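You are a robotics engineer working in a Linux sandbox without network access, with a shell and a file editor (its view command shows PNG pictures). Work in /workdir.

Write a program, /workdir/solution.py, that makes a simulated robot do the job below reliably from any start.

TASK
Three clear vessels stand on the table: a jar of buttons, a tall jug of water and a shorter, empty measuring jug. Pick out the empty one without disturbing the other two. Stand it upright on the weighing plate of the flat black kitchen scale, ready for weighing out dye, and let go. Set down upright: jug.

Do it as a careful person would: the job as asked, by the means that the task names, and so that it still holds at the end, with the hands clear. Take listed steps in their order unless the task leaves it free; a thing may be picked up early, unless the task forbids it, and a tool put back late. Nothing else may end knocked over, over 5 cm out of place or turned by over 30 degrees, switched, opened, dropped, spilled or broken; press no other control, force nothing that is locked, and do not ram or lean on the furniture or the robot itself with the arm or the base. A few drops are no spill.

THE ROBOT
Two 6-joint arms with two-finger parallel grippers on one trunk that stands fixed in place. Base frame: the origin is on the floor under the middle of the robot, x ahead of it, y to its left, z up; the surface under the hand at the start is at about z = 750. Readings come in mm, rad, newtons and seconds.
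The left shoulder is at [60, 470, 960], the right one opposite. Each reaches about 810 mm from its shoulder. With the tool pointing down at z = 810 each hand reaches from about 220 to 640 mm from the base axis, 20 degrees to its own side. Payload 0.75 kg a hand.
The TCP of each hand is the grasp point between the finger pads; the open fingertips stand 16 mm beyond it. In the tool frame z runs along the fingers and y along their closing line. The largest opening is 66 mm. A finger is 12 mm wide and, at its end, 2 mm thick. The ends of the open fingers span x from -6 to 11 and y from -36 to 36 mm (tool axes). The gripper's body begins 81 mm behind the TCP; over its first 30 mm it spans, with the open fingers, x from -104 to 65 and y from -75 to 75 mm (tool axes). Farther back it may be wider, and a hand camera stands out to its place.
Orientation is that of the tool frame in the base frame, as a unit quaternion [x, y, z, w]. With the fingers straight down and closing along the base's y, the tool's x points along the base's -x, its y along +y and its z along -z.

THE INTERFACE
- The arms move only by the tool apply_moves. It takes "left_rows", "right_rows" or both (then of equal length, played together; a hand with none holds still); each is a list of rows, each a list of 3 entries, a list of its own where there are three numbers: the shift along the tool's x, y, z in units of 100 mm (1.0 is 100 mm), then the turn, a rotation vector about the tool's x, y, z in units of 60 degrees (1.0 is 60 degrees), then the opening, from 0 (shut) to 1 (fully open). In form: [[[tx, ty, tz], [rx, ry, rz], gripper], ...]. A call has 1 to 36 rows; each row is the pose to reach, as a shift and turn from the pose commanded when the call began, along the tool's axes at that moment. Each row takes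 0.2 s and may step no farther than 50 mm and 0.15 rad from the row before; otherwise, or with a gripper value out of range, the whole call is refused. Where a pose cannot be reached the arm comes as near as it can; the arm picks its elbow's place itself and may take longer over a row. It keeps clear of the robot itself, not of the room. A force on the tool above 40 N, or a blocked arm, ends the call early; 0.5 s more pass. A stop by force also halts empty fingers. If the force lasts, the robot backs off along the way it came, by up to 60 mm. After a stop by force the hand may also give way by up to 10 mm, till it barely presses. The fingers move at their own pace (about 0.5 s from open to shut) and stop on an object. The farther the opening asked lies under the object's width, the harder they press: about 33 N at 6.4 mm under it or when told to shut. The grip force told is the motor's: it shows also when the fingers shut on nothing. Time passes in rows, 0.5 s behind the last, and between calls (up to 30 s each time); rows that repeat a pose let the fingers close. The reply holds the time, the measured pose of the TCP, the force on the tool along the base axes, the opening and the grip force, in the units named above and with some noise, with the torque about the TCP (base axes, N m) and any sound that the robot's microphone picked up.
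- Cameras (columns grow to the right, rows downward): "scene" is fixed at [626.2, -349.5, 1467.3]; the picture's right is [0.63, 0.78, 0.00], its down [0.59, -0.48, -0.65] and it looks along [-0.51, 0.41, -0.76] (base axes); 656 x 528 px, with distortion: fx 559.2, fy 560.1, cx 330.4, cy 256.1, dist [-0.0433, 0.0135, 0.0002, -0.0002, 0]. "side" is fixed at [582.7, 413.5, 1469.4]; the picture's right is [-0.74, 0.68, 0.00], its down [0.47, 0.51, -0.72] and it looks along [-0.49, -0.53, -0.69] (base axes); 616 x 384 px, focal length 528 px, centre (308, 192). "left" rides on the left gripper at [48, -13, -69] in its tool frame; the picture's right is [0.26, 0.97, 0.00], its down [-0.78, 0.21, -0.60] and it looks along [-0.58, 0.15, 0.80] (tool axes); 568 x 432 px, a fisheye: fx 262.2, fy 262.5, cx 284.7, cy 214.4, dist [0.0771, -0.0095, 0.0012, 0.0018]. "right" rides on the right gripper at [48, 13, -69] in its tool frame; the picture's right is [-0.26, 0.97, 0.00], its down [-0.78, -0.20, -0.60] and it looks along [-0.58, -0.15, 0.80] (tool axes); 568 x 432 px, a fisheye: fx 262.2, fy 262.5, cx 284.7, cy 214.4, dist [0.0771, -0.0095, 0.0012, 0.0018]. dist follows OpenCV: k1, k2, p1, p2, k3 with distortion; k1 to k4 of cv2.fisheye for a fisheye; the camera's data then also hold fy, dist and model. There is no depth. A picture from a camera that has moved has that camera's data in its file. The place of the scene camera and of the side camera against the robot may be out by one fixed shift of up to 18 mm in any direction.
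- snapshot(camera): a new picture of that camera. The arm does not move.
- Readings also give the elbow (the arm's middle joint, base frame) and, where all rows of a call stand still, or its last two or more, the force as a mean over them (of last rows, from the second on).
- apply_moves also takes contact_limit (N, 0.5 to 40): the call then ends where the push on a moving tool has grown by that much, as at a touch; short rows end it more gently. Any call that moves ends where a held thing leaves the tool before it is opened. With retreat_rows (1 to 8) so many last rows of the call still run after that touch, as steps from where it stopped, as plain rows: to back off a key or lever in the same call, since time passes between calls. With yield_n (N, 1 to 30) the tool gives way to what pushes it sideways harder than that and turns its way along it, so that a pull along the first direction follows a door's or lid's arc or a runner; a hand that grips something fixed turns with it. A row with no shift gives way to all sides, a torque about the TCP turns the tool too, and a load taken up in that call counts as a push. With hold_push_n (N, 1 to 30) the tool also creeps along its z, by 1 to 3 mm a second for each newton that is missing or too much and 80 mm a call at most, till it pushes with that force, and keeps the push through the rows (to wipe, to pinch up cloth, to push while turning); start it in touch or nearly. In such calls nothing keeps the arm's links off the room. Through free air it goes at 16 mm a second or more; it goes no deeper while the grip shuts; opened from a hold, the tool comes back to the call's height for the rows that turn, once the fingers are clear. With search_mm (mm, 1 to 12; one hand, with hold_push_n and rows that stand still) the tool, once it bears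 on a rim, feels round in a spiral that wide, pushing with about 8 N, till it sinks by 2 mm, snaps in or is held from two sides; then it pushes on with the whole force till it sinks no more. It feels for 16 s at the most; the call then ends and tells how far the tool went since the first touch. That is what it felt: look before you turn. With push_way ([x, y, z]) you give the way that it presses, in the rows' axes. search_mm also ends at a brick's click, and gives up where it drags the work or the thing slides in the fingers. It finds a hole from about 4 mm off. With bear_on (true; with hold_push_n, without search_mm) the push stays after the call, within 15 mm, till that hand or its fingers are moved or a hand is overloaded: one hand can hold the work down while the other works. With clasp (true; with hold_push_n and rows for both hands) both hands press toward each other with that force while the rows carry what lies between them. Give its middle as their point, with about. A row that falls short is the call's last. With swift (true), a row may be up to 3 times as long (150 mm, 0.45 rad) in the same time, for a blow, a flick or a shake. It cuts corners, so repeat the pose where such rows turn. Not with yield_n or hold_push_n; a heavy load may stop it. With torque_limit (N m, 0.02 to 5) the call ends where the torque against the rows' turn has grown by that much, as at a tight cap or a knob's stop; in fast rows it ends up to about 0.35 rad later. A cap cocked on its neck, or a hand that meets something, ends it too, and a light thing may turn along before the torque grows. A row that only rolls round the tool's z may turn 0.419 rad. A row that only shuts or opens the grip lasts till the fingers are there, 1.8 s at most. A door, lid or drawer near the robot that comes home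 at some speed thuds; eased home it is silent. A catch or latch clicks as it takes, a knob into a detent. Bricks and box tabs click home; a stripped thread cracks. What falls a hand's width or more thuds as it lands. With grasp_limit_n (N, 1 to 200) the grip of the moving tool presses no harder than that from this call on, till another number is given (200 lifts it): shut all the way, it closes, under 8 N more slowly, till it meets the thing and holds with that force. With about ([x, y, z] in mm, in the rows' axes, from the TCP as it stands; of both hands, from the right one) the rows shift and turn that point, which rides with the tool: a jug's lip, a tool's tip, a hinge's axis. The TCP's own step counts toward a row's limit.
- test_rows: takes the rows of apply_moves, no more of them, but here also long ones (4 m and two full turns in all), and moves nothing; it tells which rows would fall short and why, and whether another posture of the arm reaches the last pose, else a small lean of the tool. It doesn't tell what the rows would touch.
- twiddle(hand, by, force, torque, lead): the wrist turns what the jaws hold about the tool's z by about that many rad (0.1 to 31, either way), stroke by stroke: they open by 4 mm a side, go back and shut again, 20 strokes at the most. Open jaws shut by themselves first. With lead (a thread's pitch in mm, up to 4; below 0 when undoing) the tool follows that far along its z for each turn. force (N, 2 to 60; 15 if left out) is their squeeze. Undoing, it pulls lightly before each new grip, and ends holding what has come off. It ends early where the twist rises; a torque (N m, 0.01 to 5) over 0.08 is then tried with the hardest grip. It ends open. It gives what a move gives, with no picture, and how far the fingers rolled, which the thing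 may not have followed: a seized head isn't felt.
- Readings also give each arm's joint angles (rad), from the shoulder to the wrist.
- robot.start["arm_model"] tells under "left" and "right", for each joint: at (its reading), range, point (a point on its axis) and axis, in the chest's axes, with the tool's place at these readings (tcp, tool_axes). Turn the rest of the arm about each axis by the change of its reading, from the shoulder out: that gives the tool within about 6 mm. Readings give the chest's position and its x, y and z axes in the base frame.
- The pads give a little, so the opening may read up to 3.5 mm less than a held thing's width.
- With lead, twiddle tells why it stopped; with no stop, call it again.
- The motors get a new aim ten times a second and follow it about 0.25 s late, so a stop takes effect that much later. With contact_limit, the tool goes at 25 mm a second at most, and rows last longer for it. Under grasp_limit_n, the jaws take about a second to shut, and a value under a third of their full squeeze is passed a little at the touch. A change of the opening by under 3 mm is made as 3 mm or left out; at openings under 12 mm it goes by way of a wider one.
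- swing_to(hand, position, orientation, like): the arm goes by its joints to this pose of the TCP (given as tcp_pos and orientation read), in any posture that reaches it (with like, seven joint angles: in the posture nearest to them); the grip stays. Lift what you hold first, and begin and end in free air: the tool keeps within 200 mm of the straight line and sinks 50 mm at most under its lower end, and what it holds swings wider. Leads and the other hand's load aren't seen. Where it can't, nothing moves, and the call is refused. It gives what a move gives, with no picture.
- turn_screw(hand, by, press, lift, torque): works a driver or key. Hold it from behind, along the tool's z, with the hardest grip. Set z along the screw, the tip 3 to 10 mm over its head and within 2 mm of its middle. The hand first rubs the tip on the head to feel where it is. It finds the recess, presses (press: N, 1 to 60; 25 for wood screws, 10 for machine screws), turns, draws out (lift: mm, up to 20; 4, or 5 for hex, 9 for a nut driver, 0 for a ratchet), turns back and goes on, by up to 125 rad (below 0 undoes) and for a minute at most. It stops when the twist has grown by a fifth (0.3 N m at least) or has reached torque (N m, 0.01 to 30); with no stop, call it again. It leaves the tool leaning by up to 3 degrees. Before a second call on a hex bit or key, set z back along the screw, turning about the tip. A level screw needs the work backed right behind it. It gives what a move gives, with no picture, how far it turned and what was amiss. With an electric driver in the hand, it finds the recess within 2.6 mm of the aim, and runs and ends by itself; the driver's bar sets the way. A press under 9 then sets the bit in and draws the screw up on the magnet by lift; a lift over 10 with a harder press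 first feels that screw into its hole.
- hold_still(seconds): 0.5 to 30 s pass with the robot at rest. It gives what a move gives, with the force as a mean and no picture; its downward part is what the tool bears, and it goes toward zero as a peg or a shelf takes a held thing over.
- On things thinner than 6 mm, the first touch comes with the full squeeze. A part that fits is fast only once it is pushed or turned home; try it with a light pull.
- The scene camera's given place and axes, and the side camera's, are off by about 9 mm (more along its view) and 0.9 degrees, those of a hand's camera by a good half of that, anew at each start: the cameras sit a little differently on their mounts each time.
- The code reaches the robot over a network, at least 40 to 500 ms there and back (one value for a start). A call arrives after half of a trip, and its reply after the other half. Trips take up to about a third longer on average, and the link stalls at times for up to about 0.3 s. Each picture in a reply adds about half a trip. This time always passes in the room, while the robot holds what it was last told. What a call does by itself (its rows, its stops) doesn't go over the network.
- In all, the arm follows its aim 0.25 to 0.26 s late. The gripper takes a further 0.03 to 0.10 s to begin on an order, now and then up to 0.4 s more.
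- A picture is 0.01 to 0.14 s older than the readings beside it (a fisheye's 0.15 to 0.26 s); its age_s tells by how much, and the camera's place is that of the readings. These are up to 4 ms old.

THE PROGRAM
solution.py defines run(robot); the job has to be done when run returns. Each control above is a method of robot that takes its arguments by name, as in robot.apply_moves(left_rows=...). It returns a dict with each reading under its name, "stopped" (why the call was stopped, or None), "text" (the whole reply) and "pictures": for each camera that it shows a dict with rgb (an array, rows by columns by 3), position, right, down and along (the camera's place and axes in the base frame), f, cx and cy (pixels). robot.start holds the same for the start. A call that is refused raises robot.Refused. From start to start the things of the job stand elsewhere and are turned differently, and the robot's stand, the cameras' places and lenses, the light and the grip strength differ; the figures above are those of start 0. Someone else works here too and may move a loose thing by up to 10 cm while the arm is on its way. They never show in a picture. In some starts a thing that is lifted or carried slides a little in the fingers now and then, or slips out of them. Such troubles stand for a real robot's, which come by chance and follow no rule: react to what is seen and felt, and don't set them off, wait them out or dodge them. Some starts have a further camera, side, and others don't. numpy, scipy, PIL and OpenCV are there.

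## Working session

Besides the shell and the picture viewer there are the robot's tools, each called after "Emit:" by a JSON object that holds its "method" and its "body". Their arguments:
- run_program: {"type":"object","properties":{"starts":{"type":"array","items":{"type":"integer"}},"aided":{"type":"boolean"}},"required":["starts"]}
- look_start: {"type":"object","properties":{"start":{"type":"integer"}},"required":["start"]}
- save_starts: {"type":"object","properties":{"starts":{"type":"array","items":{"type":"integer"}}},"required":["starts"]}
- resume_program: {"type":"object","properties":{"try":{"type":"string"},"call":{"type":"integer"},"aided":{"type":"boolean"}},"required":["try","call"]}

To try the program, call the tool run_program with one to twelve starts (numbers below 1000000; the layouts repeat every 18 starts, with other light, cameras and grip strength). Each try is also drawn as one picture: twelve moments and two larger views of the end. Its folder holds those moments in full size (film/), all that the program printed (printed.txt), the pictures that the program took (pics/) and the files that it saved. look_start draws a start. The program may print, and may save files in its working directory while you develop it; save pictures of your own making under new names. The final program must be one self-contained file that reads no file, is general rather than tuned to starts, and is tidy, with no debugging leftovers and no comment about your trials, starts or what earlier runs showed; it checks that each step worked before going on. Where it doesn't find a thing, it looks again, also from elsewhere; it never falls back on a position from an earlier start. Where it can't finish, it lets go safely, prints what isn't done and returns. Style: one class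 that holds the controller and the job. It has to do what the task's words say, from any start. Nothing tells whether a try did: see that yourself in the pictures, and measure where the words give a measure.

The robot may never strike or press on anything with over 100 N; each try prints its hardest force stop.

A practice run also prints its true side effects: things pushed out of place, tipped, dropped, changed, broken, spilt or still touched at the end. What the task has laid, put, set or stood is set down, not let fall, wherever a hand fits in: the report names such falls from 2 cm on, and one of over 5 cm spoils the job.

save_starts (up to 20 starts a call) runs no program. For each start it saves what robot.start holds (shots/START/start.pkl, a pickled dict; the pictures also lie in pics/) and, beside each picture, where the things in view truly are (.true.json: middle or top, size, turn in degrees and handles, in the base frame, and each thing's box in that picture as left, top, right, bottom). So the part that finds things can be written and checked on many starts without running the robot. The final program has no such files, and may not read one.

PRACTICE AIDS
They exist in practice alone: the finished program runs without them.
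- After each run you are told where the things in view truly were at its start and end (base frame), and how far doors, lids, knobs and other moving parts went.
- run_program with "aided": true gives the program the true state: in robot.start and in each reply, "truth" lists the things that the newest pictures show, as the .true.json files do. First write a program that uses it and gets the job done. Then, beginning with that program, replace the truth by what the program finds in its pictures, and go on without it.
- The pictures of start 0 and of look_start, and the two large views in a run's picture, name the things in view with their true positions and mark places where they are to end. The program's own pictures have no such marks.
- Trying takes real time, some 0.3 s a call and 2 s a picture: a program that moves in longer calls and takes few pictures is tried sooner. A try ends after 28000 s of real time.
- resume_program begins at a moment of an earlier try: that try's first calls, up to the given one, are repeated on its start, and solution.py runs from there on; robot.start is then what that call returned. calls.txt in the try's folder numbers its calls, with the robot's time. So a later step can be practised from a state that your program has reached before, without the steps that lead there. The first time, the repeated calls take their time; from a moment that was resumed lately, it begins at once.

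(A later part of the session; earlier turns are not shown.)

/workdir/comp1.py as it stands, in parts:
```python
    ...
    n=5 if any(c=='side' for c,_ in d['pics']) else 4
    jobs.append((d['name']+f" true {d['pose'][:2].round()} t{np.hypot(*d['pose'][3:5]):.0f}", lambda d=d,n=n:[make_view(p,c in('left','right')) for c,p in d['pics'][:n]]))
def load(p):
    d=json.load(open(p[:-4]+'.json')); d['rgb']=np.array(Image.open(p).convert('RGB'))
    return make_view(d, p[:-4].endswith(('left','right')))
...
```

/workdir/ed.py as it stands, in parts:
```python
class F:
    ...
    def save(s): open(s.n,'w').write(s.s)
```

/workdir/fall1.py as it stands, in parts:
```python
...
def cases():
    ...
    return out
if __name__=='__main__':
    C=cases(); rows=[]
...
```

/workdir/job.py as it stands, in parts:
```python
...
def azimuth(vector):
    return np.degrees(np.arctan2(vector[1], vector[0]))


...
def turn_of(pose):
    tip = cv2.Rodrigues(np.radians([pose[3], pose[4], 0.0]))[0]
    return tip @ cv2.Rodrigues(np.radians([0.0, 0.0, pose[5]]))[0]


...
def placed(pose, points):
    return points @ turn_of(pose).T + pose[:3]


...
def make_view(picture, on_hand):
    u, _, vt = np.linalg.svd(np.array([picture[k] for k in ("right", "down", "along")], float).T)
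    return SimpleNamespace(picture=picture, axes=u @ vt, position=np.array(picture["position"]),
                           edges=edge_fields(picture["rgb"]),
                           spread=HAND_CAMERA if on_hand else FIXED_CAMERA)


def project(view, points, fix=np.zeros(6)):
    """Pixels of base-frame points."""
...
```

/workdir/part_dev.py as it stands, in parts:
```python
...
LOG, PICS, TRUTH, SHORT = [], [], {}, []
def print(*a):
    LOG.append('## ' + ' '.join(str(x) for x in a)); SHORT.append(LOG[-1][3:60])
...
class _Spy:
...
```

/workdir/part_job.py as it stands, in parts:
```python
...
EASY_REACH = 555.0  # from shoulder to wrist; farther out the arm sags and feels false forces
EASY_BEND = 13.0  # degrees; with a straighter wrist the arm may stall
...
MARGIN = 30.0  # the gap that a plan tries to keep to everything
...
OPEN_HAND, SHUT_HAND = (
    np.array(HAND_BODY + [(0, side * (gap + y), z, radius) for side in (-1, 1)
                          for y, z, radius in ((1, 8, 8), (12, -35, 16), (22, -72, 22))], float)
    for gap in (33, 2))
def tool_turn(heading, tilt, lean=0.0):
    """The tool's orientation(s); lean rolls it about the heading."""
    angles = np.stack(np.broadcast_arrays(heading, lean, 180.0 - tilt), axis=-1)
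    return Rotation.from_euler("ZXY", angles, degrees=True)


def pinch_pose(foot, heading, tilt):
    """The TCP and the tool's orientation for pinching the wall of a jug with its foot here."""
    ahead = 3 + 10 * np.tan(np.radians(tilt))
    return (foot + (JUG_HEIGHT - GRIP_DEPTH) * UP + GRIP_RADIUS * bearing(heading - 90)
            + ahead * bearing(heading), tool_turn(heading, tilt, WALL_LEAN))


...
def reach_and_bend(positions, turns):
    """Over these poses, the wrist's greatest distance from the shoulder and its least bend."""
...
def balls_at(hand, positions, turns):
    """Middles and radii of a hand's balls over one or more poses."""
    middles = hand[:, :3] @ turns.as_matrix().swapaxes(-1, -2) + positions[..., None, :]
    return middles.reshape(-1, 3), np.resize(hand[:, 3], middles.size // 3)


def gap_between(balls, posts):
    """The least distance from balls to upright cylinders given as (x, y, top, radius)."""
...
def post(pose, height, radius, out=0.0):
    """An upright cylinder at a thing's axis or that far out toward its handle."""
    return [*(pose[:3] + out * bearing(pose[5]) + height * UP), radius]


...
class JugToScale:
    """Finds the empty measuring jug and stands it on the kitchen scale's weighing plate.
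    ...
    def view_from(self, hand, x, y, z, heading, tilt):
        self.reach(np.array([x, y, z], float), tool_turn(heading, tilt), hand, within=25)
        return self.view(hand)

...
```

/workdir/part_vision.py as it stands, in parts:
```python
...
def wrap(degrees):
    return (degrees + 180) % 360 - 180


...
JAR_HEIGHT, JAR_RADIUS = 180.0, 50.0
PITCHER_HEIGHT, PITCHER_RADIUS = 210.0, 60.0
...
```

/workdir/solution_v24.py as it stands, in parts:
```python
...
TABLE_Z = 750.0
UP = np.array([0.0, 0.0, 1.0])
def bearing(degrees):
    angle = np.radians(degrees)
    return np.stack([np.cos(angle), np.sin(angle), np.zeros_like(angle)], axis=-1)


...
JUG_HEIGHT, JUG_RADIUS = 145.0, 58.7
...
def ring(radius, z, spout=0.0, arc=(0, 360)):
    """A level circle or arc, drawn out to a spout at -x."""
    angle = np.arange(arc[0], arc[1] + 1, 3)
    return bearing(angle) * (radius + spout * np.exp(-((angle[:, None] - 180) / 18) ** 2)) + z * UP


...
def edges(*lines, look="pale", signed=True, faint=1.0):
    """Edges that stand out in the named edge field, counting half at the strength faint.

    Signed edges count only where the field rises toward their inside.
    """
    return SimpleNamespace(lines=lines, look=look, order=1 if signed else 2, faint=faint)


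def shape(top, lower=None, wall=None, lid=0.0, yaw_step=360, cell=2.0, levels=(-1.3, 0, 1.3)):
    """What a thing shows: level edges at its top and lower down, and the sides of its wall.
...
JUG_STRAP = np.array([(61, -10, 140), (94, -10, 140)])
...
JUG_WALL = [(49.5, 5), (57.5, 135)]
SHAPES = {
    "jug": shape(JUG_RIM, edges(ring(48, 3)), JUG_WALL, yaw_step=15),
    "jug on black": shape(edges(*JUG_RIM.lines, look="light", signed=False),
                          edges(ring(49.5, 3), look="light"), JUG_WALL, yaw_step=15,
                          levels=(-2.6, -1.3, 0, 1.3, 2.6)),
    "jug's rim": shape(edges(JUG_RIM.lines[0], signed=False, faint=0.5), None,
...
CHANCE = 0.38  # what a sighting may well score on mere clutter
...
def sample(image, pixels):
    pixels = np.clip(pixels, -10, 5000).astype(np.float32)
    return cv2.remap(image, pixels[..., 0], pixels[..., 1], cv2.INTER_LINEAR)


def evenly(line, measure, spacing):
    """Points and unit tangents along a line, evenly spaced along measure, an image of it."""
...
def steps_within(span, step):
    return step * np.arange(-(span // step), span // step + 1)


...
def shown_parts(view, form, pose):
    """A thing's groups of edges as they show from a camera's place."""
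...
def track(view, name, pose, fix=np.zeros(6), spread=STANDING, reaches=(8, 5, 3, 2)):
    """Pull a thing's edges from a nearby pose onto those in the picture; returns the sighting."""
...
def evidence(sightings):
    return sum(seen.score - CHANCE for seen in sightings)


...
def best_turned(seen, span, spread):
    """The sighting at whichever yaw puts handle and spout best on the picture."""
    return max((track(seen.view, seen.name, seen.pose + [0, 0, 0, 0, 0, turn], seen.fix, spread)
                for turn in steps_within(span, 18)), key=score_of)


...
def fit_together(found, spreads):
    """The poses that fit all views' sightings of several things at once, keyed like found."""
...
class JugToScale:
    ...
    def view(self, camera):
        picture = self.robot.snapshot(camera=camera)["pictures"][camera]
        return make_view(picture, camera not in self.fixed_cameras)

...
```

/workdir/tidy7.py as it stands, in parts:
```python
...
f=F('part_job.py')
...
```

```bash
cd /workdir && python - <<'EOF'
from fall1 import *
C=cases()
rows=[]
for d in C:
    ax=turn_of(d['pose'])[:,2]
    print(d['name'],d['lost'],d['pose'],'mouth',round(azimuth(ax)),'mid-lost',(d['pose'][:3]+72*ax-d['lost'])[:2], 'handle', turn_of(d['pose'])[:,0].round(2),[c for c,_ in d['pics']])
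N=220
out=Image.new('RGB',(7*N,N*len(C)))
for i,d in enumerate(C):
    for j,(c,p) in enumerate(d['pics']):
        v=make_view(p,c in('left','right')); im=Image.fromarray(p['rgb'])
        m=project(v,placed(d['pose'],np.array([0,0,72.])))
        out.paste(im.crop((int(m[0]-110),int(m[1]-110),int(m[0]+110),int(m[1]+110))),(j*N,i*N))
out.crop((0,0,7*N,6*N)).save('fallenA.png'); out.crop((0,6*N,5*N,12*N)).save('fallenB.png')
EOF
```

```text
021_start222 [402.1 157.5 976.6] [402.8 171.  799.4  20.8 -83.4 130.5] mouth -166 mid-lost [-69.   -3.9] handle [-0.2  0.9 -0.4] ['left', 'left', 'right', 'scene', 'side', 'left', 'left']
021_start226 [420.1 228.7 975.8] [430.9 257.4 799.4 -39.  -76.6  89.5] mouth 153 mid-lost [-53.1  61.3] handle [ 0.4  0.8 -0.4] ['left', 'left', 'right', 'scene', 'side', 'left', 'left']
021_start229 [246.3 194.6 963.5] [281.2 209.1 778.9  29.5  22.3 -25.7] mouth -53 mid-lost [ 61.  -20.1] handle [ 0.8 -0.3 -0.5] ['left', 'left', 'right', 'scene', 'side', 'left', 'left']
021_start230 [432.9 219.5 973.9] [428.1 270.6 799.6  57.5 -63.9   3.6] mouth -138 mid-lost [-58.2   3. ] handle [ 0.5 -0.4  0.8] ['left', 'left', 'right', 'scene', 'side', 'left', 'left']
021_start232 [174.3 232.4 961.1] [ 228.9  217.6  798.9   -3.    85.9 -121.6] mouth 2 mid-lost [126.3 -12.3] handle [-0.  -0.8  0.6] ['left', 'left', 'right', 'scene', 'side', 'left', 'left']
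021_start233 [365.7 178.5 967.2] [352.4 204.8 800.4  60.8 -60.8   7.9] mouth -135 mid-lost [-64.1 -24.5] handle [ 0.5 -0.4  0.8] ['left', 'left', 'right', 'scene', 'side', 'left', 'left']
020_217 [441. -99. 961.] [443.1 -91.2 761.6  -7.4  11.9 -24.3] mouth 32 mid-lost [16.9 17. ] handle [ 0.9 -0.4 -0.1] ['left', 'left', 'right', 'scene', 'side']
020_218 [408. -98. 986.] [502.5 -91.5 825.8 -17.9  84.1  53.1] mouth 12 mid-lost [164.7  21.4] handle [-0.1  0.7 -0.8] ['left', 'left', 'right', 'scene', 'side']
020_219 [425.  76. 975.] [425.3 107.9 763.4  14.   -7.8 -31. ] mouth -119 mid-lost [-9.4 14.6] handle [ 0.9 -0.5 -0. ] ['left', 'left', 'right', 'scene', 'side']
020_220 [414. 118. 960.] [ 505.5   86.7  798.7   75.9   40.4 -140.9] mouth -62 mid-lost [125.2 -94.7] handle [-0.9 -0.5 -0.2] ['left', 'left', 'right', 'scene', 'side']
020_221 [495. 143. 947.] [520.2 115.  799.4  85.9   4.5 -23.4] mouth -87 mid-lost [ 29.  -99.7] handle [ 0.9  0.  -0.4] ['left', 'left', 'right', 'scene', 'side']
018_126 [249. 204. 949.] [221.3 210.4 768.9   5.   23.5 172.1] mouth -12 mid-lost [0.9 0.3] handle [-0.9  0.1  0.4] ['left', 'left', 'right', 'scene', 'side']
```

View /workdir/fallenA.png

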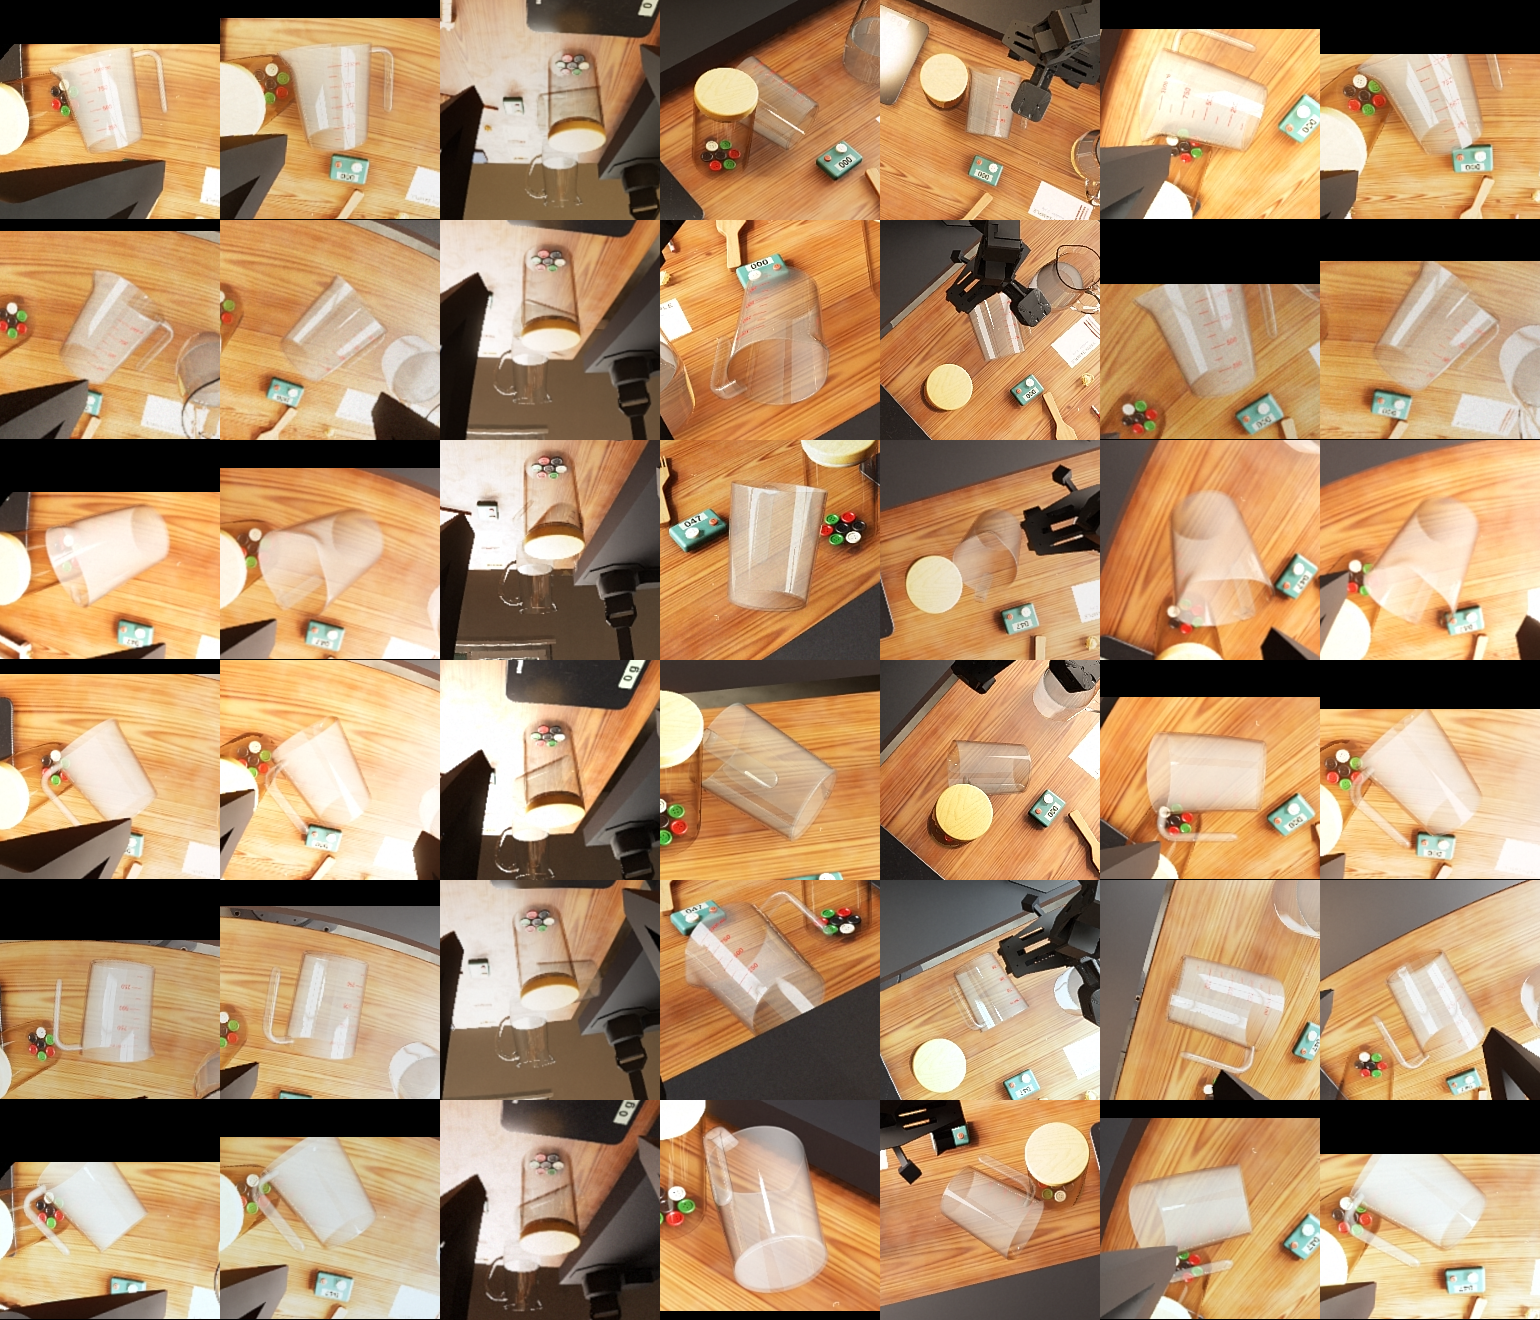

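```bash
cd /workdir && cat > fall2.py <<'EOF'
import sys, time
from fall1 import *
import solution_v24 as S
FORM = shape(edges(ring(JUG_RADIUS, JUG_HEIGHT), signed=False), edges(ring(48, 3), signed=False), JUG_WALL)
S.SHAPES['fallen jug']=FORM
def resting(middle, tip, way):
    pose=np.r_[0,0,0,tip*bearing(way+90)[:2],0]
    pose[:2]=(middle-placed(pose,UP*72))[:2]
    pose[2]=TABLE_Z+49.5*np.sin(np.radians(tip))
    return pose
def search_fallen(view, near, within=170, cell=6, blur=1.5, faint=1.0, step=12, top=8):
    grid=np.dstack(np.meshgrid(*[steps_within(within,cell)]*2,0)).reshape(-1,1,3)
    slopes=cv2.GaussianBlur(view.edges['pale'],(0,0),blur)
    found=[]
    for tip,way in [(t,w) for t in (12,24,36,86) for w in np.arange(0,360,max(step, 10/np.sin(np.radians(t))))]:
        pose=resting(near,tip,way)
        sc=[]
        for part in shown_parts(view,FORM,pose):
            for line in part.lines:
                pixels=project(view,placed(pose,evenly(line,line,16)[0])+grid)
                along=np.gradient(pixels,axis=1); slope=sample(slopes,pixels)
                size=np.linalg.norm(slope,axis=2)+1e-6
                c=(along*slope).sum(axis=2)/size/(np.linalg.norm(along,axis=2)+1e-9)
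                sc.append((1-c*c)**4*size/(size+faint))
        sc=np.hstack(sc).mean(axis=1)
        found.append((sc.max(),pose+np.r_[grid[sc.argmax(),0],0,0,0]))
    found.sort(key=lambda f:-f[0])
    return found
def err(p,q):
    a,b=turn_of(p)[:,2],turn_of(q)[:,2]
    return np.linalg.norm(p[:3]+72*a-q[:3]-72*b), np.degrees(np.arccos(np.clip(a@b,-1,1)))
if __name__=='__main__':
    part=int(sys.argv[1]); out={}
    for d in cases()[part::2]:
        s=d['name']+f" t{np.hypot(*d['pose'][3:5]):.0f}"
        for k,(c,p) in enumerate(d['pics']):
            v=make_view(p,c in('left','right')); t=time.time()
            F=search_fallen(v,d['lost']); out[d['name'],k]=F
            E=[err(f[1],d['pose']) for f in F]
            good=[i for i,e in enumerate(E) if e[0]<45 and e[1]<16]
            s+=f" | {c[:2]} {F[0][0]:.2f} r{good[0] if good else '-'}"
        print(s,f'{time.time()-t:.1f}s',flush=True)
    pickle.dump(out,open(f'o{part+1}.pkl','wb'))
EOF
(OMP_NUM_THREADS=1 python fall2.py 0 > o1.txt &  OMP_NUM_THREADS=1 python fall2.py 1 > o2.txt; wait); cat o1.txt o2.txt
```

```text
021_start222 t86 | le 0.56 r1 | le 0.62 r0 | ri 0.53 r- | sc 0.53 r10 | si 0.59 r0 | le 0.45 r8 | le 0.45 r- 1.5s
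021_start229 t37 | le 0.65 r0 | le 0.54 r0 | ri 0.49 r- | sc 0.53 r0 | si 0.51 r7 | le 0.61 r0 | le 0.56 r0 1.5s
021_start232 t86 | le 0.54 r1 | le 0.49 r1 | ri 0.45 r- | sc 0.48 r0 | si 0.57 r0 | le 0.51 r0 | le 0.47 r0 1.6s
020_217 t14 | le 0.43 r50 | le 0.54 r- | ri 0.50 r1 | sc 0.50 r2 | si 0.59 r22 1.5s
020_219 t16 | le 0.46 r0 | le 0.59 r11 | ri 0.48 r- | sc 0.48 r- | si 0.50 r21 1.3s
020_221 t86 | le 0.57 r- | le 0.49 r- | ri 0.48 r15 | sc 0.53 r3 | si 0.62 r1 1.6s
021_start226 t86 | le 0.60 r0 | le 0.47 r0 | ri 0.48 r39 | sc 0.53 r0 | si 0.59 r7 | le 0.43 r1 | le 0.49 r0 1.5s
021_start230 t86 | le 0.50 r6 | le 0.47 r7 | ri 0.52 r- | sc 0.48 r0 | si 0.45 r18 | le 0.55 r0 | le 0.49 r11 1.5s
021_start233 t86 | le 0.45 r4 | le 0.46 r17 | ri 0.46 r- | sc 0.59 r0 | si 0.56 r1 | le 0.52 r0 | le 0.41 r22 1.7s
020_218 t86 | le 0.57 r- | le 0.56 r- | ri 0.49 r- | sc 0.44 r- | si 0.49 r- 1.6s
020_220 t86 | le 0.47 r60 | le 0.53 r- | ri 0.49 r50 | sc 0.53 r2 | si 0.55 r0 1.5s
018_126 t24 | le 0.41 r5 | le 0.54 r3 | ri 0.46 r6 | sc 0.50 r20 | si 0.53 r6 1.8s
```

```bash
cd /workdir && cat > fall3.py <<'EOF'
import sys, time
from fall2 import *
def search_fallen(view, near, within=170, cell=5, blur=1.5, faint=1.0, step=8, power=8, sign=1.0, geo=True):
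    grid=np.dstack(np.meshgrid(*[steps_within(within,cell)]*2,0)).reshape(-1,1,3)
    slopes=cv2.GaussianBlur(view.edges['pale'],(0,0),blur)
    found=[]
    for tip,way in [(t,w) for t in (12,24,36,86) for w in np.arange(0,360,step/np.sin(np.radians(t)))]:
        pose=resting(near,tip,way)
        sc=[]; middle=project(view,placed(pose,72*UP)+grid)
        for part in shown_parts(view,FORM,pose):
            for line in part.lines:
                pixels=project(view,placed(pose,evenly(line,line,14)[0])+grid)
                along=np.gradient(pixels,axis=1); slope=sample(slopes,pixels)
                size=np.linalg.norm(slope,axis=2)+1e-6
                c=(along*slope).sum(axis=2)/size/(np.linalg.norm(along,axis=2)+1e-9)
                inward=((middle-pixels)*slope).sum(axis=2)>0
                sc.append(((1-c*c)**power*size/(size+faint)*np.where(inward,1,1-sign)))
        if geo: sc=sum(np.log(s.mean(axis=1)+0.03)*s.shape[1] for s in sc)/sum(s.shape[1] for s in sc); sc=np.exp(sc)
        else: sc=np.hstack(sc).mean(axis=1)
        found.append((sc.max(),pose+np.r_[grid[sc.argmax(),0],0,0,0]))
    found.sort(key=lambda f:-f[0])
    return found
if __name__=='__main__':
    part=int(sys.argv[1]); out={}; kw=eval('dict(%s)'%sys.argv[2]); tot=[]
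    for d in cases()[part::2]:
        s=d['name']+f" t{np.hypot(*d['pose'][3:5]):.0f}"
        for k,(c,p) in enumerate(d['pics']):
            v=make_view(p,c in('left','right')); t=time.time()
            F=search_fallen(v,d['lost'],**kw); out[d['name'],k]=F
            E=[err(f[1],d['pose']) for f in F]
            good=[i for i,e in enumerate(E) if e[0]<45 and e[1]<16]
            s+=f" | {c[:2]} {F[0][0]:.2f} r{good[0] if good else '-'}"; tot.append(good[0] if good else 99)
        print(s,f'{time.time()-t:.1f}s',flush=True)
    tot=np.array(tot); print('top1',(tot<1).sum(),'top4',(tot<4).sum(),'top8',(tot<8).sum(),'of',len(tot))
    pickle.dump(out,open(f'o{part+1}.pkl','wb'))
EOF
cat > par.sh <<'EOF'
#!/bin/sh
f=$1; shift
OMP_NUM_THREADS=1 python $f 0 "$@" > o1.txt 2>&1 &
OMP_NUM_THREADS=1 python $f 1 "$@" > o2.txt 2>&1; wait; cat o1.txt o2.txt
EOF
chmod +x par.sh; ./par.sh fall3.py "sign=0.7"
```

```text
021_start222 t86 | le 0.49 r0 | le 0.57 r0 | ri 0.34 r- | sc 0.40 r1 | si 0.54 r0 | le 0.41 r0 | le 0.37 r19 4.4s
021_start229 t37 | le 0.54 r0 | le 0.45 r0 | ri 0.30 r- | sc 0.45 r0 | si 0.40 r10 | le 0.48 r0 | le 0.46 r0 4.9s
021_start232 t86 | le 0.49 r0 | le 0.46 r0 | ri 0.30 r- | sc 0.33 r0 | si 0.51 r0 | le 0.48 r0 | le 0.41 r0 6.0s
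020_217 t14 | le 0.29 r15 | le 0.38 r- | ri 0.32 r24 | sc 0.42 r0 | si 0.46 r9 5.7s
020_219 t16 | le 0.36 r0 | le 0.42 r4 | ri 0.29 r- | sc 0.38 r36 | si 0.42 r21 5.5s
020_221 t86 | le 0.37 r- | le 0.34 r43 | ri 0.33 r- | sc 0.45 r0 | si 0.54 r0 5.5s
top1 19 top4 20 top8 21 of 36
021_start226 t86 | le 0.55 r0 | le 0.45 r0 | ri 0.30 r- | sc 0.43 r0 | si 0.49 r3 | le 0.36 r0 | le 0.46 r0 4.3s
021_start230 t86 | le 0.44 r1 | le 0.37 r1 | ri 0.30 r69 | sc 0.43 r0 | si 0.40 r1 | le 0.54 r0 | le 0.39 r1 4.6s
021_start233 t86 | le 0.38 r0 | le 0.35 r0 | ri 0.28 r- | sc 0.58 r0 | si 0.47 r0 | le 0.49 r0 | le 0.30 r1 5.9s
020_218 t86 | le 0.38 r- | le 0.44 r- | ri 0.28 r- | sc 0.31 r- | si 0.37 r30 5.6s
020_220 t86 | le 0.36 r- | le 0.45 r- | ri 0.30 r- | sc 0.39 r3 | si 0.43 r0 5.7s
018_126 t24 | le 0.31 r2 | le 0.42 r0 | ri 0.29 r14 | sc 0.32 r- | si 0.46 r30 5.6s
top1 14 top4 22 top8 22 of 36
```

```bash
cd /workdir && cat > fall4.py <<'EOF'
import sys, time
from fall3 import *
import solution_v24 as S
FALLEN=np.array([200,200,3,10,10,10])
def settled(pose):
    tip=np.hypot(*pose[3:5]); rest=86 if tip>60 else tip
    return np.r_[pose[:2],TABLE_Z+49.5*np.sin(np.radians(rest)),pose[3:5]*rest/tip,pose[5]]
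S.upright=settled
BAR=np.array([(95,-8,135),(95,-8,40)])
S.SHAPES['fallen jug2']=shape(edges(ring(JUG_RADIUS,JUG_HEIGHT,11.5),signed=False), edges(ring(48,3),signed=False), JUG_WALL)
S.SHAPES['fallen jug2'].top.lines+= (JUG_STRAP,JUG_STRAP*[1,-1,1],BAR,BAR*[1,-1,1])
def handle_err(p,q): return np.degrees(np.arccos(np.clip(turn_of(p)[:,0]@turn_of(q)[:,0],-1,1)))
if __name__=='__main__':
    part=int(sys.argv[1]); O={**pickle.load(open('f1.pkl','rb')),**pickle.load(open('f2.pkl','rb'))}
    for d in cases()[part::2]:
        views=[make_view(p,c in('left','right')) for c,p in d['pics']]
        by=[]; t=time.time()
        for k,v in enumerate(views):
            f=[track(v,'fallen jug',pose,spread=FALLEN) for _,pose in O[d['name'],k][:8]]
            by.append(sorted([s for s in f if s.score>CHANCE],key=score_of,reverse=True))
        def near(a,b): return np.linalg.norm(placed(a.pose,np.array([[0,0,0],145*UP]))-placed(b.pose,np.array([[0,0,0],145*UP])),axis=1).max()<55
        groups=[[s for f in by for s in [s for s in f if near(s,lead)][:1]] for f in by for lead in f]
        best=max(groups,key=evidence,default=[])
        s=d['name']+f" t{np.hypot(*d['pose'][3:5]):.0f} ev {evidence(best):.2f} "
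        for b in best: s+=f" v{[id(v) for v in views].index(id(b.view))} {b.score:.2f} e%.0f/%.0f"%err(b.pose,d['pose'])
        wrong=[g for g in groups if err(g[0].pose,d['pose'])[0]>60 or err(g[0].pose,d['pose'])[1]>30]
        w=max(wrong,key=evidence,default=[])
        if w: s+=f"\n      wrong {evidence(w):.2f} {w[0].pose.round()}"
        if best:
            best.sort(key=score_of,reverse=True)
            P=fit_together({'jug':best},{'jug':FALLEN})['jug']
            s+="\n      fit e%.0f/%.0f"%err(P,d['pose'])+f" rim {placed(P,145*UP)-placed(d['pose'],145*UP)} rolls "
            for b in best:
                b2=copy(b); b2.name='fallen jug2'; r=best_turned(b2,180,FALLEN); s+=f' {handle_err(r.pose,d["pose"]):.0f}({r.score:.2f})'
        print(s,f'{time.time()-t:.1f}s',flush=True)
EOF
cp o1.pkl f1.pkl; cp o2.pkl f2.pkl; ./par.sh fall4.py
```

```text
021_start222 t86 ev 1.00  v0 0.62 e35/7 v1 0.69 e40/3 v3 0.43 e15/2 v4 0.69 e8/2 v5 0.46 e29/2
      wrong 0.35 [325.  -3. 760.  -8.   4.   1.]
      fit e22/2 rim [-15.7  10.5  10.3] rolls  16(0.72) 152(0.67) 107(0.68) 4(0.59) 56(0.45) 4.9s
021_start229 t37 ev 0.77  v0 0.52 e25/2 v1 0.52 e6/2 v3 0.53 e25/2 v5 0.54 e7/1 v6 0.54 e10/1
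      wrong 0.12 [428.  88. 770. -23.  -1.   3.]
      fit e9/2 rim [ 1.4  2.9 10.1] rolls  9(0.55) 0(0.56) 166(0.65) 10(0.55) 51(0.62) 5.0s
021_start232 t86 ev 0.60  v0 0.51 e42/173 v1 0.52 e8/169 v4 0.60 e14/178 v5 0.46 e18/173 v6 0.40 e19/174
      wrong 0.60 [376. 262. 801.  -0. -88.  -2.]
      fit e29/177 rim [-120.4   10.4   -5.2] rolls  97(0.63) 88(0.52) 5(0.52) 4(0.50) 1(0.45) 4.6s
020_217 t14 ev 0.43  v0 0.41 e174/20 v2 0.54 e180/16 v3 0.40 e148/20 v4 0.61 e120/12
      wrong 0.43 [321.   1. 761.  -7.  -9.  -0.]
      fit e176/15 rim [-154.5   94.7   -7.8] rolls  165(0.62) 27(0.53) 111(0.43) 78(0.45) 3.5s
020_219 t16 ev 0.18  v0 0.50 e28/3 v1 0.44 e9/5
      wrong 0.17 [ 359. -162.  778.  -42.   -3.   -1.]
      fit e26/2 rim [-24.4   8.9  -0.3] rolls  99(0.51) 42(0.44) 2.2s
020_221 t86 ev 0.56  v3 0.65 e15/0 v4 0.67 e22/3
      wrong 0.27 [524. -35. 800. -88.  -6.   0.]
      fit e16/1 rim [-14.9  -2.5   0.8] rolls  14(0.67) 119(0.63) 2.2s
021_start226 t86 ev 0.74  v0 0.49 e16/3 v1 0.59 e13/5 v3 0.51 e38/1 v4 0.53 e6/3 v6 0.53 e15/7
      wrong 0.25 [282. 332. 802.  33.  78.   3.]
      fit e18/1 rim [-16.9   5.6   4.9] rolls  10(0.65) 7(0.58) 147(0.59) 5(0.56) 87(0.65) 4.8s
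021_start230 t86 ev 0.63  v0 0.45 e20/8 v1 0.47 e14/2 v3 0.51 e9/10 v4 0.51 e14/2 v5 0.47 e16/3 v6 0.52 e10/2
      wrong 0.48 [328. 189. 800. -54.  59.  -2.]
      fit e15/5 rim [-10.8  -0.3  10.3] rolls  162(0.58) 47(0.51) 28(0.60) 6(0.60) 15(0.53) 12(0.57) 5.6s
021_start233 t86 ev 0.85  v0 0.52 e20/4 v1 0.53 e26/3 v3 0.56 e20/2 v4 0.58 e10/2 v5 0.48 e24/3 v6 0.45 e22/3
      wrong 0.15 [232. 102. 801. -53.  60.   0.]
      fit e4/1 rim [1.2 1.3 4.1] rolls  14(0.66) 2(0.58) 169(0.56) 11(0.61) 22(0.60) 23(0.52) 5.3s
020_218 t86 ev 0.36  v0 0.58 e187/89 v1 0.54 e148/115 v3 0.38 e157/115
      wrong 0.36 [408. -11. 760.  -8.  -5.  -0.]
      fit e186/112 rim [-278.9   76.1   52. ] rolls  122(0.55) 60(0.56) 71(0.46) 2.6s
020_220 t86 ev 0.41  v1 0.56 e163/122 v3 0.53 e135/109 v4 0.47 e154/98
      wrong 0.41 [425. -59. 778. -24. -32.  -2.]
      fit e181/105 rim [-236.5  116.7   99.9] rolls  17(0.55) 81(0.51) 11(0.49) 2.6s
018_126 t24 ev 0.38  v1 0.53 e169/22 v2 0.47 e155/24 v4 0.53 e192/17
      wrong 0.38 [331.  65. 761.   6.   2.  -7.]
      fit e173/16 rim [  34.7 -158.9   -0.7] rolls  112(0.60) 27(0.62) 132(0.51) 2.8s
```

```bash
cd /workdir && for s in 222 226 229 230 232 233; do echo == $s; tail -22 runs/021_start$s/calls.txt | cut -c1-90; done 2>&1 | head -50; for s in 222 226 229 230 232 233; do wc -l runs/021_start$s/calls.txt; done; sed -n 15,36p runs/018_start126/calls.txt | cut -c1-100
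```

```text
== 222
24 50.4 s apply_moves
25 53.1 s apply_moves
26 55.5 s apply_moves
27 57.3 s apply_moves
28 59.1 s apply_moves
29 60.9 s apply_moves
30 62.7 s apply_moves
31 64.4 s apply_moves
32 64.7 s snapshot
33 65.1 s snapshot
34 65.5 s snapshot
35 68.7 s apply_moves
36 68.9 s snapshot
37 71.6 s apply_moves
38 71.9 s snapshot
39 72.3 s snapshot
40 72.7 s snapshot
41 73.0 s snapshot
42 76.8 s apply_moves
43 77.1 s snapshot
44 80.0 s apply_moves
45 80.3 s snapshot
== 226
105 180.2 s apply_moves
106 182.5 s apply_moves
107 184.9 s apply_moves
108 187.6 s apply_moves
109 189.6 s apply_moves
110 191.3 s apply_moves
111 193.2 s apply_moves
112 195.1 s apply_moves
113 195.5 s snapshot
114 196.1 s snapshot
115 196.7 s snapshot
116 201.4 s apply_moves
117 201.8 s snapshot
118 204.7 s apply_moves
119 205.1 s snapshot
120 205.7 s snapshot
121 206.2 s snapshot
122 206.9 s snapshot
123 210.4 s apply_moves
124 210.8 s snapshot
125 213.9 s apply_moves
126 214.3 s snapshot
== 229
22 42.0 s apply_moves
23 43.5 s apply_moves
24 45.7 s apply_moves
45 runs/021_start222/calls.txt
126 runs/021_start226/calls.txt
43 runs/021_start229/calls.txt
59 runs/021_start230/calls.txt
65 runs/021_start232/calls.txt
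138 runs/021_start233/calls.txt
15 43.7 s apply_moves
16 43.9 s snapshot
17 44.6 s snapshot
18 49.5 s apply_moves
19 51.2 s apply_moves
20 54.0 s apply_moves
21 55.5 s apply_moves
22 57.2 s apply_moves
23 58.9 s apply_moves
24 64.8 s apply_moves
25 65.0 s snapshot
26 67.5 s apply_moves
27 67.8 s snapshot
28 68.0 s snapshot
29 68.3 s snapshot
30 68.6 s snapshot
31 83.4 s apply_moves
32 85.9 s apply_moves
33 86.1 s snapshot
34 88.7 s apply_moves
35 88.9 s snapshot
36 89.2 s snapshot
```

View /workdir/start0/pics/000_side.png

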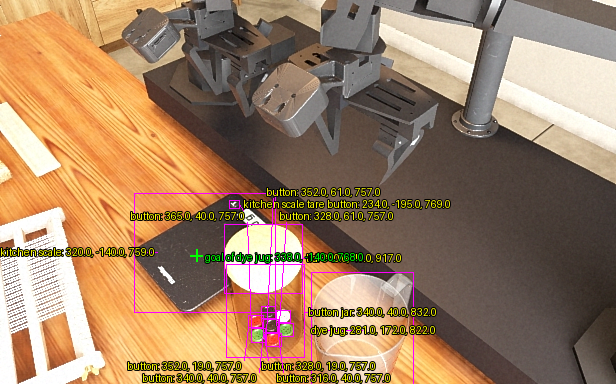

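```bash
cd /workdir && cat > part_right_exp.py <<'EOF'

# ======== experiment: stand a fallen jug up, with the truth ========
def true_pose(t):
    c=np.array(t['centre']); h=np.array(t['handles'][0]); best=None
    for d in np.arange(0,360,1.0):
        tip=t['tilt']*bearing(d)[:2]
        R=turn_of(np.r_[0,0,0,tip,0]); loc=(h-c)@R
        yaw=azimuth(loc); p=np.r_[0,0,0,tip,yaw]; M=turn_of(p)
        e=abs(loc[2]-7)+abs(wrap(azimuth(M[:,0])-t['yaw']))*0.5*np.hypot(*M[:2,0])
        foot=c-M@[14.5,0,72.5]; e+=0.3*abs(foot[2]-49.5*np.sin(np.radians(t['tilt']))-750)
        if best is None or e<best[0]: best=(e,np.r_[foot,tip,yaw])
    return best[1]
def _true(name, back):
    t = TRUTH[name]; return np.r_[(np.array(t['centre']) - back * bearing(t['yaw']))[:2], 750, 0, 0, t['yaw']]
HIGH = 1110.
def plan_righting(things, spot):
    jug, jar, pitcher = things["jug"], things["jar"], things["pitcher"]
    others = np.array([post(jar, JAR_HEIGHT, JAR_RADIUS), post(pitcher, PITCHER_HEIGHT, 63),
                       post(pitcher, PITCHER_HEIGHT, 22, 90), [0, 0, TABLE_Z, 2000], [-1825, 200, 790, 2000]])
    tipped = Rotation.from_rotvec([*jug[3:5], 0], degrees=True)
    ways = []
    for heading, tilt, flip, swing in product(range(0, 360, 10), (-50, -35, -20, 20, 35, 50), (0, 180), (-60, -30, 0, 30, 60)):
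        off_middle = abs(abs(wrap(heading - 90 - jug[5])) - 90)
        if off_middle > 50: continue
        roll = Rotation.from_euler("z", flip, degrees=True)
        at, turn = pinch_pose(-8 * UP, heading, tilt)
        at, turn = jug[:3] + tipped.apply(at), tipped * turn * roll
        end, end_turn = pinch_pose(spot - 8 * UP, heading + swing, tilt); end_turn = end_turn * roll
        before = at - 75 * turn.apply(UP)
        gaps = [gap_between(balls_at(OPEN_HAND, np.linspace(at, before, 4), turn), others),
                gap_between(balls_at(OPEN_HAND, end, end_turn), others),
                gap_between((spot + 85 * bearing(jug[5] + swing)[None], 16), others[:3]) + 10]
        if min(gaps) < 0: continue
        poses = [(np.r_[before[:2], HIGH], turn), (before, turn), (at, turn), (np.r_[at[:2], HIGH], turn), (np.r_[end[:2], HIGH], end_turn), (end, end_turn)]
        reach, bend = reach_and_bend(np.array([p for p, _ in poses]), Rotation.concatenate([t for _, t in poses]))
        odd = max(np.degrees((t * tool_turn(-30, 20).inv()).magnitude()) for t in (turn, end_turn))
        cost = (0.05 * off_middle ** 2 + 30 * max(off_middle - 35, 0) + sum(max(MARGIN - g, 0) ** 2 for g in gaps)
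                + 0.4 * max(reach - EASY_REACH, 0) ** 2 + 10 * max(EASY_BEND - bend, 0) ** 2 + 0.03 * odd ** 2 + abs(swing))
        ways.append(SimpleNamespace(cost=cost, poses=poses, info=f'c{cost:.0f} h{heading} t{tilt} f{flip} s{swing} off{off_middle:.0f} gaps{np.round(gaps)} reach{reach:.0f} bend{bend:.0f} odd{odd:.0f}'))
    return sorted(ways, key=lambda w: w.cost)
def rows_to(J, poses):
    here, facing = J.pose()
    return [[(facing.inv().apply(p - here) / 100).tolist(), ((facing.inv() * t).as_rotvec() * 3 / np.pi).tolist(), 1.0] for p, t in poses]
def run(robot):
    spy = _Spy(robot); J = JugToScale(spy); J.fixed_cameras = ['scene']
    try:
        J.view('scene'); J.view('left'); J.view('right')
        try: J.view('side')
        except Exception: pass
        J.things = dict(jug=true_pose(TRUTH['dye jug']), jar=_true('button jar', 0), pitcher=_true([n for n in TRUTH if 'water' in n][0], 20))
        jar = J.things['jar']; spot = np.array([290., jar[1] + 175, 750])
        J.view_from('left', *J.LOOKOUTS[0][1])
        ways = plan_righting(J.things, spot); LOG.append(f'{len(ways)} ways {J.things}')
        chosen = None
        for w in ways[:12]:
            o = robot.test_rows(left_rows=rows_to(J, w.poses)); LOG.append(w.info + ' => ' + str({k: v for k, v in o.items() if k != 'pictures'})[:700])
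    finally:
        open('log.txt', 'w').write('\n'.join(LOG) + '\n'); builtins.print(' / '.join(SHORT))
EOF
cat part_vision.py part_job.py part_dev.py part_right_exp.py > solution.py; python -c "import solution"
```

```text
(no output)
```

Emit:
{"method": "resume_program", "body": {"try": "021_start222", "call": 38, "aided": true}}

```text
start 222: the program ran to its end; ended at 79 s after 18 calls; force stops 0; side effects: dye jug tipped; dye jug was dropped, not set down; picture: runs/022_start222/film.png
truly, at the start (base frame, mm): dye jug middle [335.0, 247.0, 822.0], turned 177.0 degrees; kitchen scale pan top [338.0, -140.0, 768.0], turned -90.0 degrees; lid middle [340.0, 40.0, 917.0], turned -90.0 degrees; button jar middle [340.0, 40.0, 832.0], turned -90.0 degrees; button middle [328.0, 19.0, 757.0], turned -160.0 degrees; kitchen scale middle [320.0, -140.0, 759.0], turned -90.0 degrees; water jug middle [364.0, 420.0, 855.0], turned 0.0 degrees; button middle [316.0, 40.0, 757.0], turned 150.0 degrees; button middle [352.0, 19.0, 757.0], turned -110.0 degrees; row counter reset key middle [459.0, 180.0, 771.0], slid to -0.0 (shut 0.0, open 2.0); button middle [328.0, 61.0, 757.0], turned 100.0 degrees; row counter count key middle [459.0, 214.0, 771.0], slid to -0.0 (shut 0.0, open 2.0); button middle [340.0, 40.0, 757.0], turned 0.0 degrees; button middle [352.0, 61.0, 757.0], turned 50.0 degrees; button middle [365.0, 40.0, 757.0], turned -60.0 degrees; kitchen scale tare button middle [234.0, -195.0, 769.0], slid to -0.0 (shut 0.0, open 2.0)
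truly, at the end (base frame, mm): dye jug middle [329.0, 166.0, 798.0], turned 106.0 degrees; kitchen scale pan top [338.0, -140.0, 768.0], turned -90.0 degrees; lid middle [340.0, 40.0, 917.0], turned -90.0 degrees; warp beam middle [533.0, -238.0, 764.0], turned to -0.0 degrees (shut 0.0, open -14.0); kitchen scale middle [320.0, -140.0, 759.0], turned -90.0 degrees; kitchen scale tare button middle [234.0, -195.0, 769.0], slid to -0.0 (shut 0.0, open 2.0); grooved heddle bar middle [633.0, -263.0, 781.0], turned 166.0 degrees; button jar middle [340.0, 40.0, 832.0], turned -90.0 degrees; water jug middle [364.0, 420.0, 855.0], turned 0.0 degrees; warp thread middle [676.0, -306.0, 773.0]; warp thread middle [677.0, -300.0, 773.0]; warp thread middle [678.0, -296.0, 773.0]; warp thread middle [679.0, -312.0, 773.0]; warp thread middle [680.0, -290.0, 773.0]; warp thread middle [681.0, -285.0, 773.0]; warp thread middle [683.0, -280.0, 773.0]
truly, parts that move: row counter reset key slides from 0 (shut) to 2 (open) mm: -0 at the start, -0 to -0 on the way, -0 at the end; row counter count key slides from 0 (shut) to 2 (open) mm: -0 at the start, -0 to -0 on the way, -0 at the end; kitchen scale tare button slides from 0 (shut) to 2 (open) mm: -0 at the start, -0 to -0 on the way, -0 at the end; warp beam turns from 0 (shut) to -14 (open) degrees: -0 at the start, -0 to -0 on the way, -0 at the end
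```

```bash
cd /workdir && cut -c1-620 runs/022_start222/log.txt | head -24
```

```text
   pic 0 scene JUG [333.  152.1 726. ] y106 t86
   pic 1 left JUG [333.  152.1 726. ] y106 t86
   pic 2 right JUG [333.  152.1 726. ] y106 t86
   pic 3 side JUG [333.  152.1 726. ] y106 t86
74.9 l view_from.reach n2 [ 290.  210. 1150.] e[ 1.3 -1.8  1.5] r[ 0.2 -0.2  0.1] F[ 5. -4. 10.] w65.9 g0.1 q[ 0.   1.2 -0.   1.9  0.8] JUG [333.  152.1 726. ] y106 t86 
   pic 4 left JUG [333.  152.1 726. ] y106 t86
205 ways {'jug': array([402.8, 171. , 799.4,  20.8, -83.4, 130.5]), 'jar': array([340.,  40., 750.,   0.,   0., -90.]), 'pitcher': array([344., 420., 750.,   0.,   0.,   0.])}
c131 h140 t20 f180 s0 off10 gaps[ 27.  48. 109.] reach525 bend76 odd63 => {'stopped': None, 'text': "left hand would fall short: row 2, 3 (row 2: the arm would meet the robot's body; short by 7.0 mm and 0.0 rad; another posture of the arm reaches the last pose)", 'left hand would fall short': "row 2, 3 (row 2: the arm would meet the robot's body; short by 7.0 mm and 0.0 rad; another posture of the arm reaches the last pose)", 'truth': [{'name': 'dye jug', 'centre': [329.0, 166.0, 798.0], 'size': [173.0, 120.0, 145.0], 'yaw': 106.0, 'tilt': 86, 'foot_top_z': [701.0, 896.0], 'handles': [[302.0, 233.0, 763.0]]}, {'n
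c171 h160 t35 f180 s0 off30 gaps[ 30.  24. 109.] reach523 bend74 odd56 => {'stopped': None, 'text': "left hand would fall short: row 3, 5 (row 3: the arm would meet the robot's body; short by 9.0 mm and 0.0 rad; another posture of the arm reaches the last pose)", 'left hand would fall short': "row 3, 5 (row 3: the arm would meet the robot's body; short by 9.0 mm and 0.0 rad; another posture of the arm reaches the last pose)", 'truth': [{'name': 'dye jug', 'centre': [329.0, 166.0, 798.0], 'size': [173.0, 120.0, 145.0], 'yaw': 106.0, 'tilt': 86, 'foot_top_z': [701.0, 896.0], 'handles': [[302.0, 233.0, 763.0]]}, {'n
c173 h140 t20 f180 s-30 off10 gaps[27. 26. 71.] reach545 bend78 odd63 => {'stopped': None, 'text': "left hand would fall short: row 2, 3 (row 2: the arm would meet the robot's body; short by 7.0 mm and 0.0 rad; another posture of the arm reaches the last pose)", 'left hand would fall short': "row 2, 3 (row 2: the arm would meet the robot's body; short by 7.0 mm and 0.0 rad; another posture of the arm reaches the last pose)", 'truth': [{'name': 'dye jug', 'centre': [329.0, 166.0, 798.0], 'size': [173.0, 120.0, 145.0], 'yaw': 106.0, 'tilt': 86, 'foot_top_z': [701.0, 896.0], 'handles': [[302.0, 233.0, 763.0]]}, {'na
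c178 h150 t20 f180 s0 off20 gaps[ 23.  31. 109.] reach516 bend75 odd59 => {'stopped': None, 'text': "left hand would fall short: row 2, 3 (row 2: the arm would meet the robot's body; short by 7.0 mm and 0.0 rad; another posture of the arm reaches the last pose)", 'left hand would fall short': "row 2, 3 (row 2: the arm would meet the robot's body; short by 7.0 mm and 0.0 rad; another posture of the arm reaches the last pose)", 'truth': [{'name': 'dye jug', 'centre': [329.0, 166.0, 798.0], 'size': [173.0, 120.0, 145.0], 'yaw': 106.0, 'tilt': 86, 'foot_top_z': [701.0, 896.0], 'handles': [[302.0, 233.0, 763.0]]}, {'n
c178 h160 t35 f180 s-30 off30 gaps[30. 60. 71.] reach552 bend74 odd59 => {'stopped': None, 'text': "left hand would fall short: row 3, 5 (row 3: the arm would meet the robot's body; short by 9.0 mm and 0.0 rad; another posture of the arm reaches the last pose)", 'left hand would fall short': "row 3, 5 (row 3: the arm would meet the robot's body; short by 9.0 mm and 0.0 rad; another posture of the arm reaches the last pose)", 'truth': [{'name': 'dye jug', 'centre': [329.0, 166.0, 798.0], 'size': [173.0, 120.0, 145.0], 'yaw': 106.0, 'tilt': 86, 'foot_top_z': [701.0, 896.0], 'handles': [[302.0, 233.0, 763.0]]}, {'na
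c208 h150 t20 f180 s-30 off20 gaps[23. 47. 71.] reach540 bend78 odd59 => {'stopped': None, 'text': "left hand would fall short: row 2, 3 (row 2: the arm would meet the robot's body; short by 7.0 mm and 0.0 rad; another posture of the arm reaches the last pose)", 'left hand would fall short': "row 2, 3 (row 2: the arm would meet the robot's body; short by 7.0 mm and 0.0 rad; another posture of the arm reaches the last pose)", 'truth': [{'name': 'dye jug', 'centre': [329.0, 166.0, 798.0], 'size': [173.0, 120.0, 145.0], 'yaw': 106.0, 'tilt': 86, 'foot_top_z': [701.0, 896.0], 'handles': [[302.0, 233.0, 763.0]]}, {'na
c278 h130 t20 f180 s0 off0 gaps[ 18.  67. 109.] reach533 bend78 odd68 => {'stopped': None, 'text': "left hand would fall short: row 2, 3 (row 2: the arm would meet the robot's body; short by 10.0 mm and 0.0 rad; another posture of the arm reaches the last pose)", 'left hand would fall short': "row 2, 3 (row 2: the arm would meet the robot's body; short by 10.0 mm and 0.0 rad; another posture of the arm reaches the last pose)", 'truth': [{'name': 'dye jug', 'centre': [329.0, 166.0, 798.0], 'size': [173.0, 120.0, 145.0], 'yaw': 106.0, 'tilt': 86, 'foot_top_z': [701.0, 896.0], 'handles': [[302.0, 233.0, 763.0]]}, {'
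c290 h140 t20 f180 s60 off10 gaps[ 27.  20. 152.] reach466 bend61 odd63 => {'stopped': None, 'text': "left hand would fall short: row 2, 3 (row 2: the arm would meet the robot's body; short by 7.0 mm and 0.0 rad; another posture of the arm reaches the last pose)", 'left hand would fall short': "row 2, 3 (row 2: the arm would meet the robot's body; short by 7.0 mm and 0.0 rad; another posture of the arm reaches the last pose)", 'truth': [{'name': 'dye jug', 'centre': [329.0, 166.0, 798.0], 'size': [173.0, 120.0, 145.0], 'yaw': 106.0, 'tilt': 86, 'foot_top_z': [701.0, 896.0], 'handles': [[302.0, 233.0, 763.0]]}, {'
c396 h170 t50 f180 s-30 off40 gaps[37. 53. 71.] reach554 bend64 odd71 => {'stopped': None, 'text': 'left hand would fall short: row 5, 6 (row 5: joint 5 at its end (1 is at the shoulder); short by 28.0 mm and 0.559 rad; another posture of the arm reaches the last pose)', 'left hand would fall short': 'row 5, 6 (row 5: joint 5 at its end (1 is at the shoulder); short by 28.0 mm and 0.559 rad; another posture of the arm reaches the last pose)', 'truth': [{'name': 'dye jug', 'centre': [329.0, 166.0, 798.0], 'size': [173.0, 120.0, 145.0], 'yaw': 106.0, 'tilt': 86, 'foot_top_z': [701.0, 896.0], 'handles': [[302.0, 233
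c408 h170 t35 f180 s-30 off40 gaps[22. 55. 71.] reach544 bend67 odd56 => {'stopped': None, 'text': "left hand would fall short: row 3, 5 (row 3: the arm would meet the robot's body; short by 22.0 mm and 0.0 rad; another posture of the arm reaches the last pose)", 'left hand would fall short': "row 3, 5 (row 3: the arm would meet the robot's body; short by 22.0 mm and 0.0 rad; another posture of the arm reaches the last pose)", 'truth': [{'name': 'dye jug', 'centre': [329.0, 166.0, 798.0], 'size': [173.0, 120.0, 145.0], 'yaw': 106.0, 'tilt': 86, 'foot_top_z': [701.0, 896.0], 'handles': [[302.0, 233.0, 763.0]]}, {'
c425 h160 t50 f180 s0 off30 gaps[ 15.  29. 109.] reach531 bend73 odd70 => {'stopped': None, 'text': 'left hand would fall short: row 5, 6 (row 5: joint 5 at its end (1 is at the shoulder); short by 25.0 mm and 0.489 rad; another posture of the arm reaches the last pose)', 'left hand would fall short': 'row 5, 6 (row 5: joint 5 at its end (1 is at the shoulder); short by 25.0 mm and 0.489 rad; another posture of the arm reaches the last pose)', 'truth': [{'name': 'dye jug', 'centre': [329.0, 166.0, 798.0], 'size': [173.0, 120.0, 145.0], 'yaw': 106.0, 'tilt': 86, 'foot_top_z': [701.0, 896.0], 'handles': [[302.0, 23
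c433 h160 t20 f180 s-30 off30 gaps[14. 67. 71.] reach533 bend77 odd57 => {'stopped': None, 'text': "left hand would fall short: row 2, 3 (row 2: the arm would meet the robot's body; short by 8.0 mm and 0.0 rad; another posture of the arm reaches the last pose)", 'left hand would fall short': "row 2, 3 (row 2: the arm would meet the robot's body; short by 8.0 mm and 0.0 rad; another posture of the arm reaches the last pose)", 'truth': [{'name': 'dye jug', 'centre': [329.0, 166.0, 798.0], 'size': [173.0, 120.0, 145.0], 'yaw': 106.0, 'tilt': 86, 'foot_top_z': [701.0, 896.0], 'handles': [[302.0, 233.0, 763.0]]}, {'na
```

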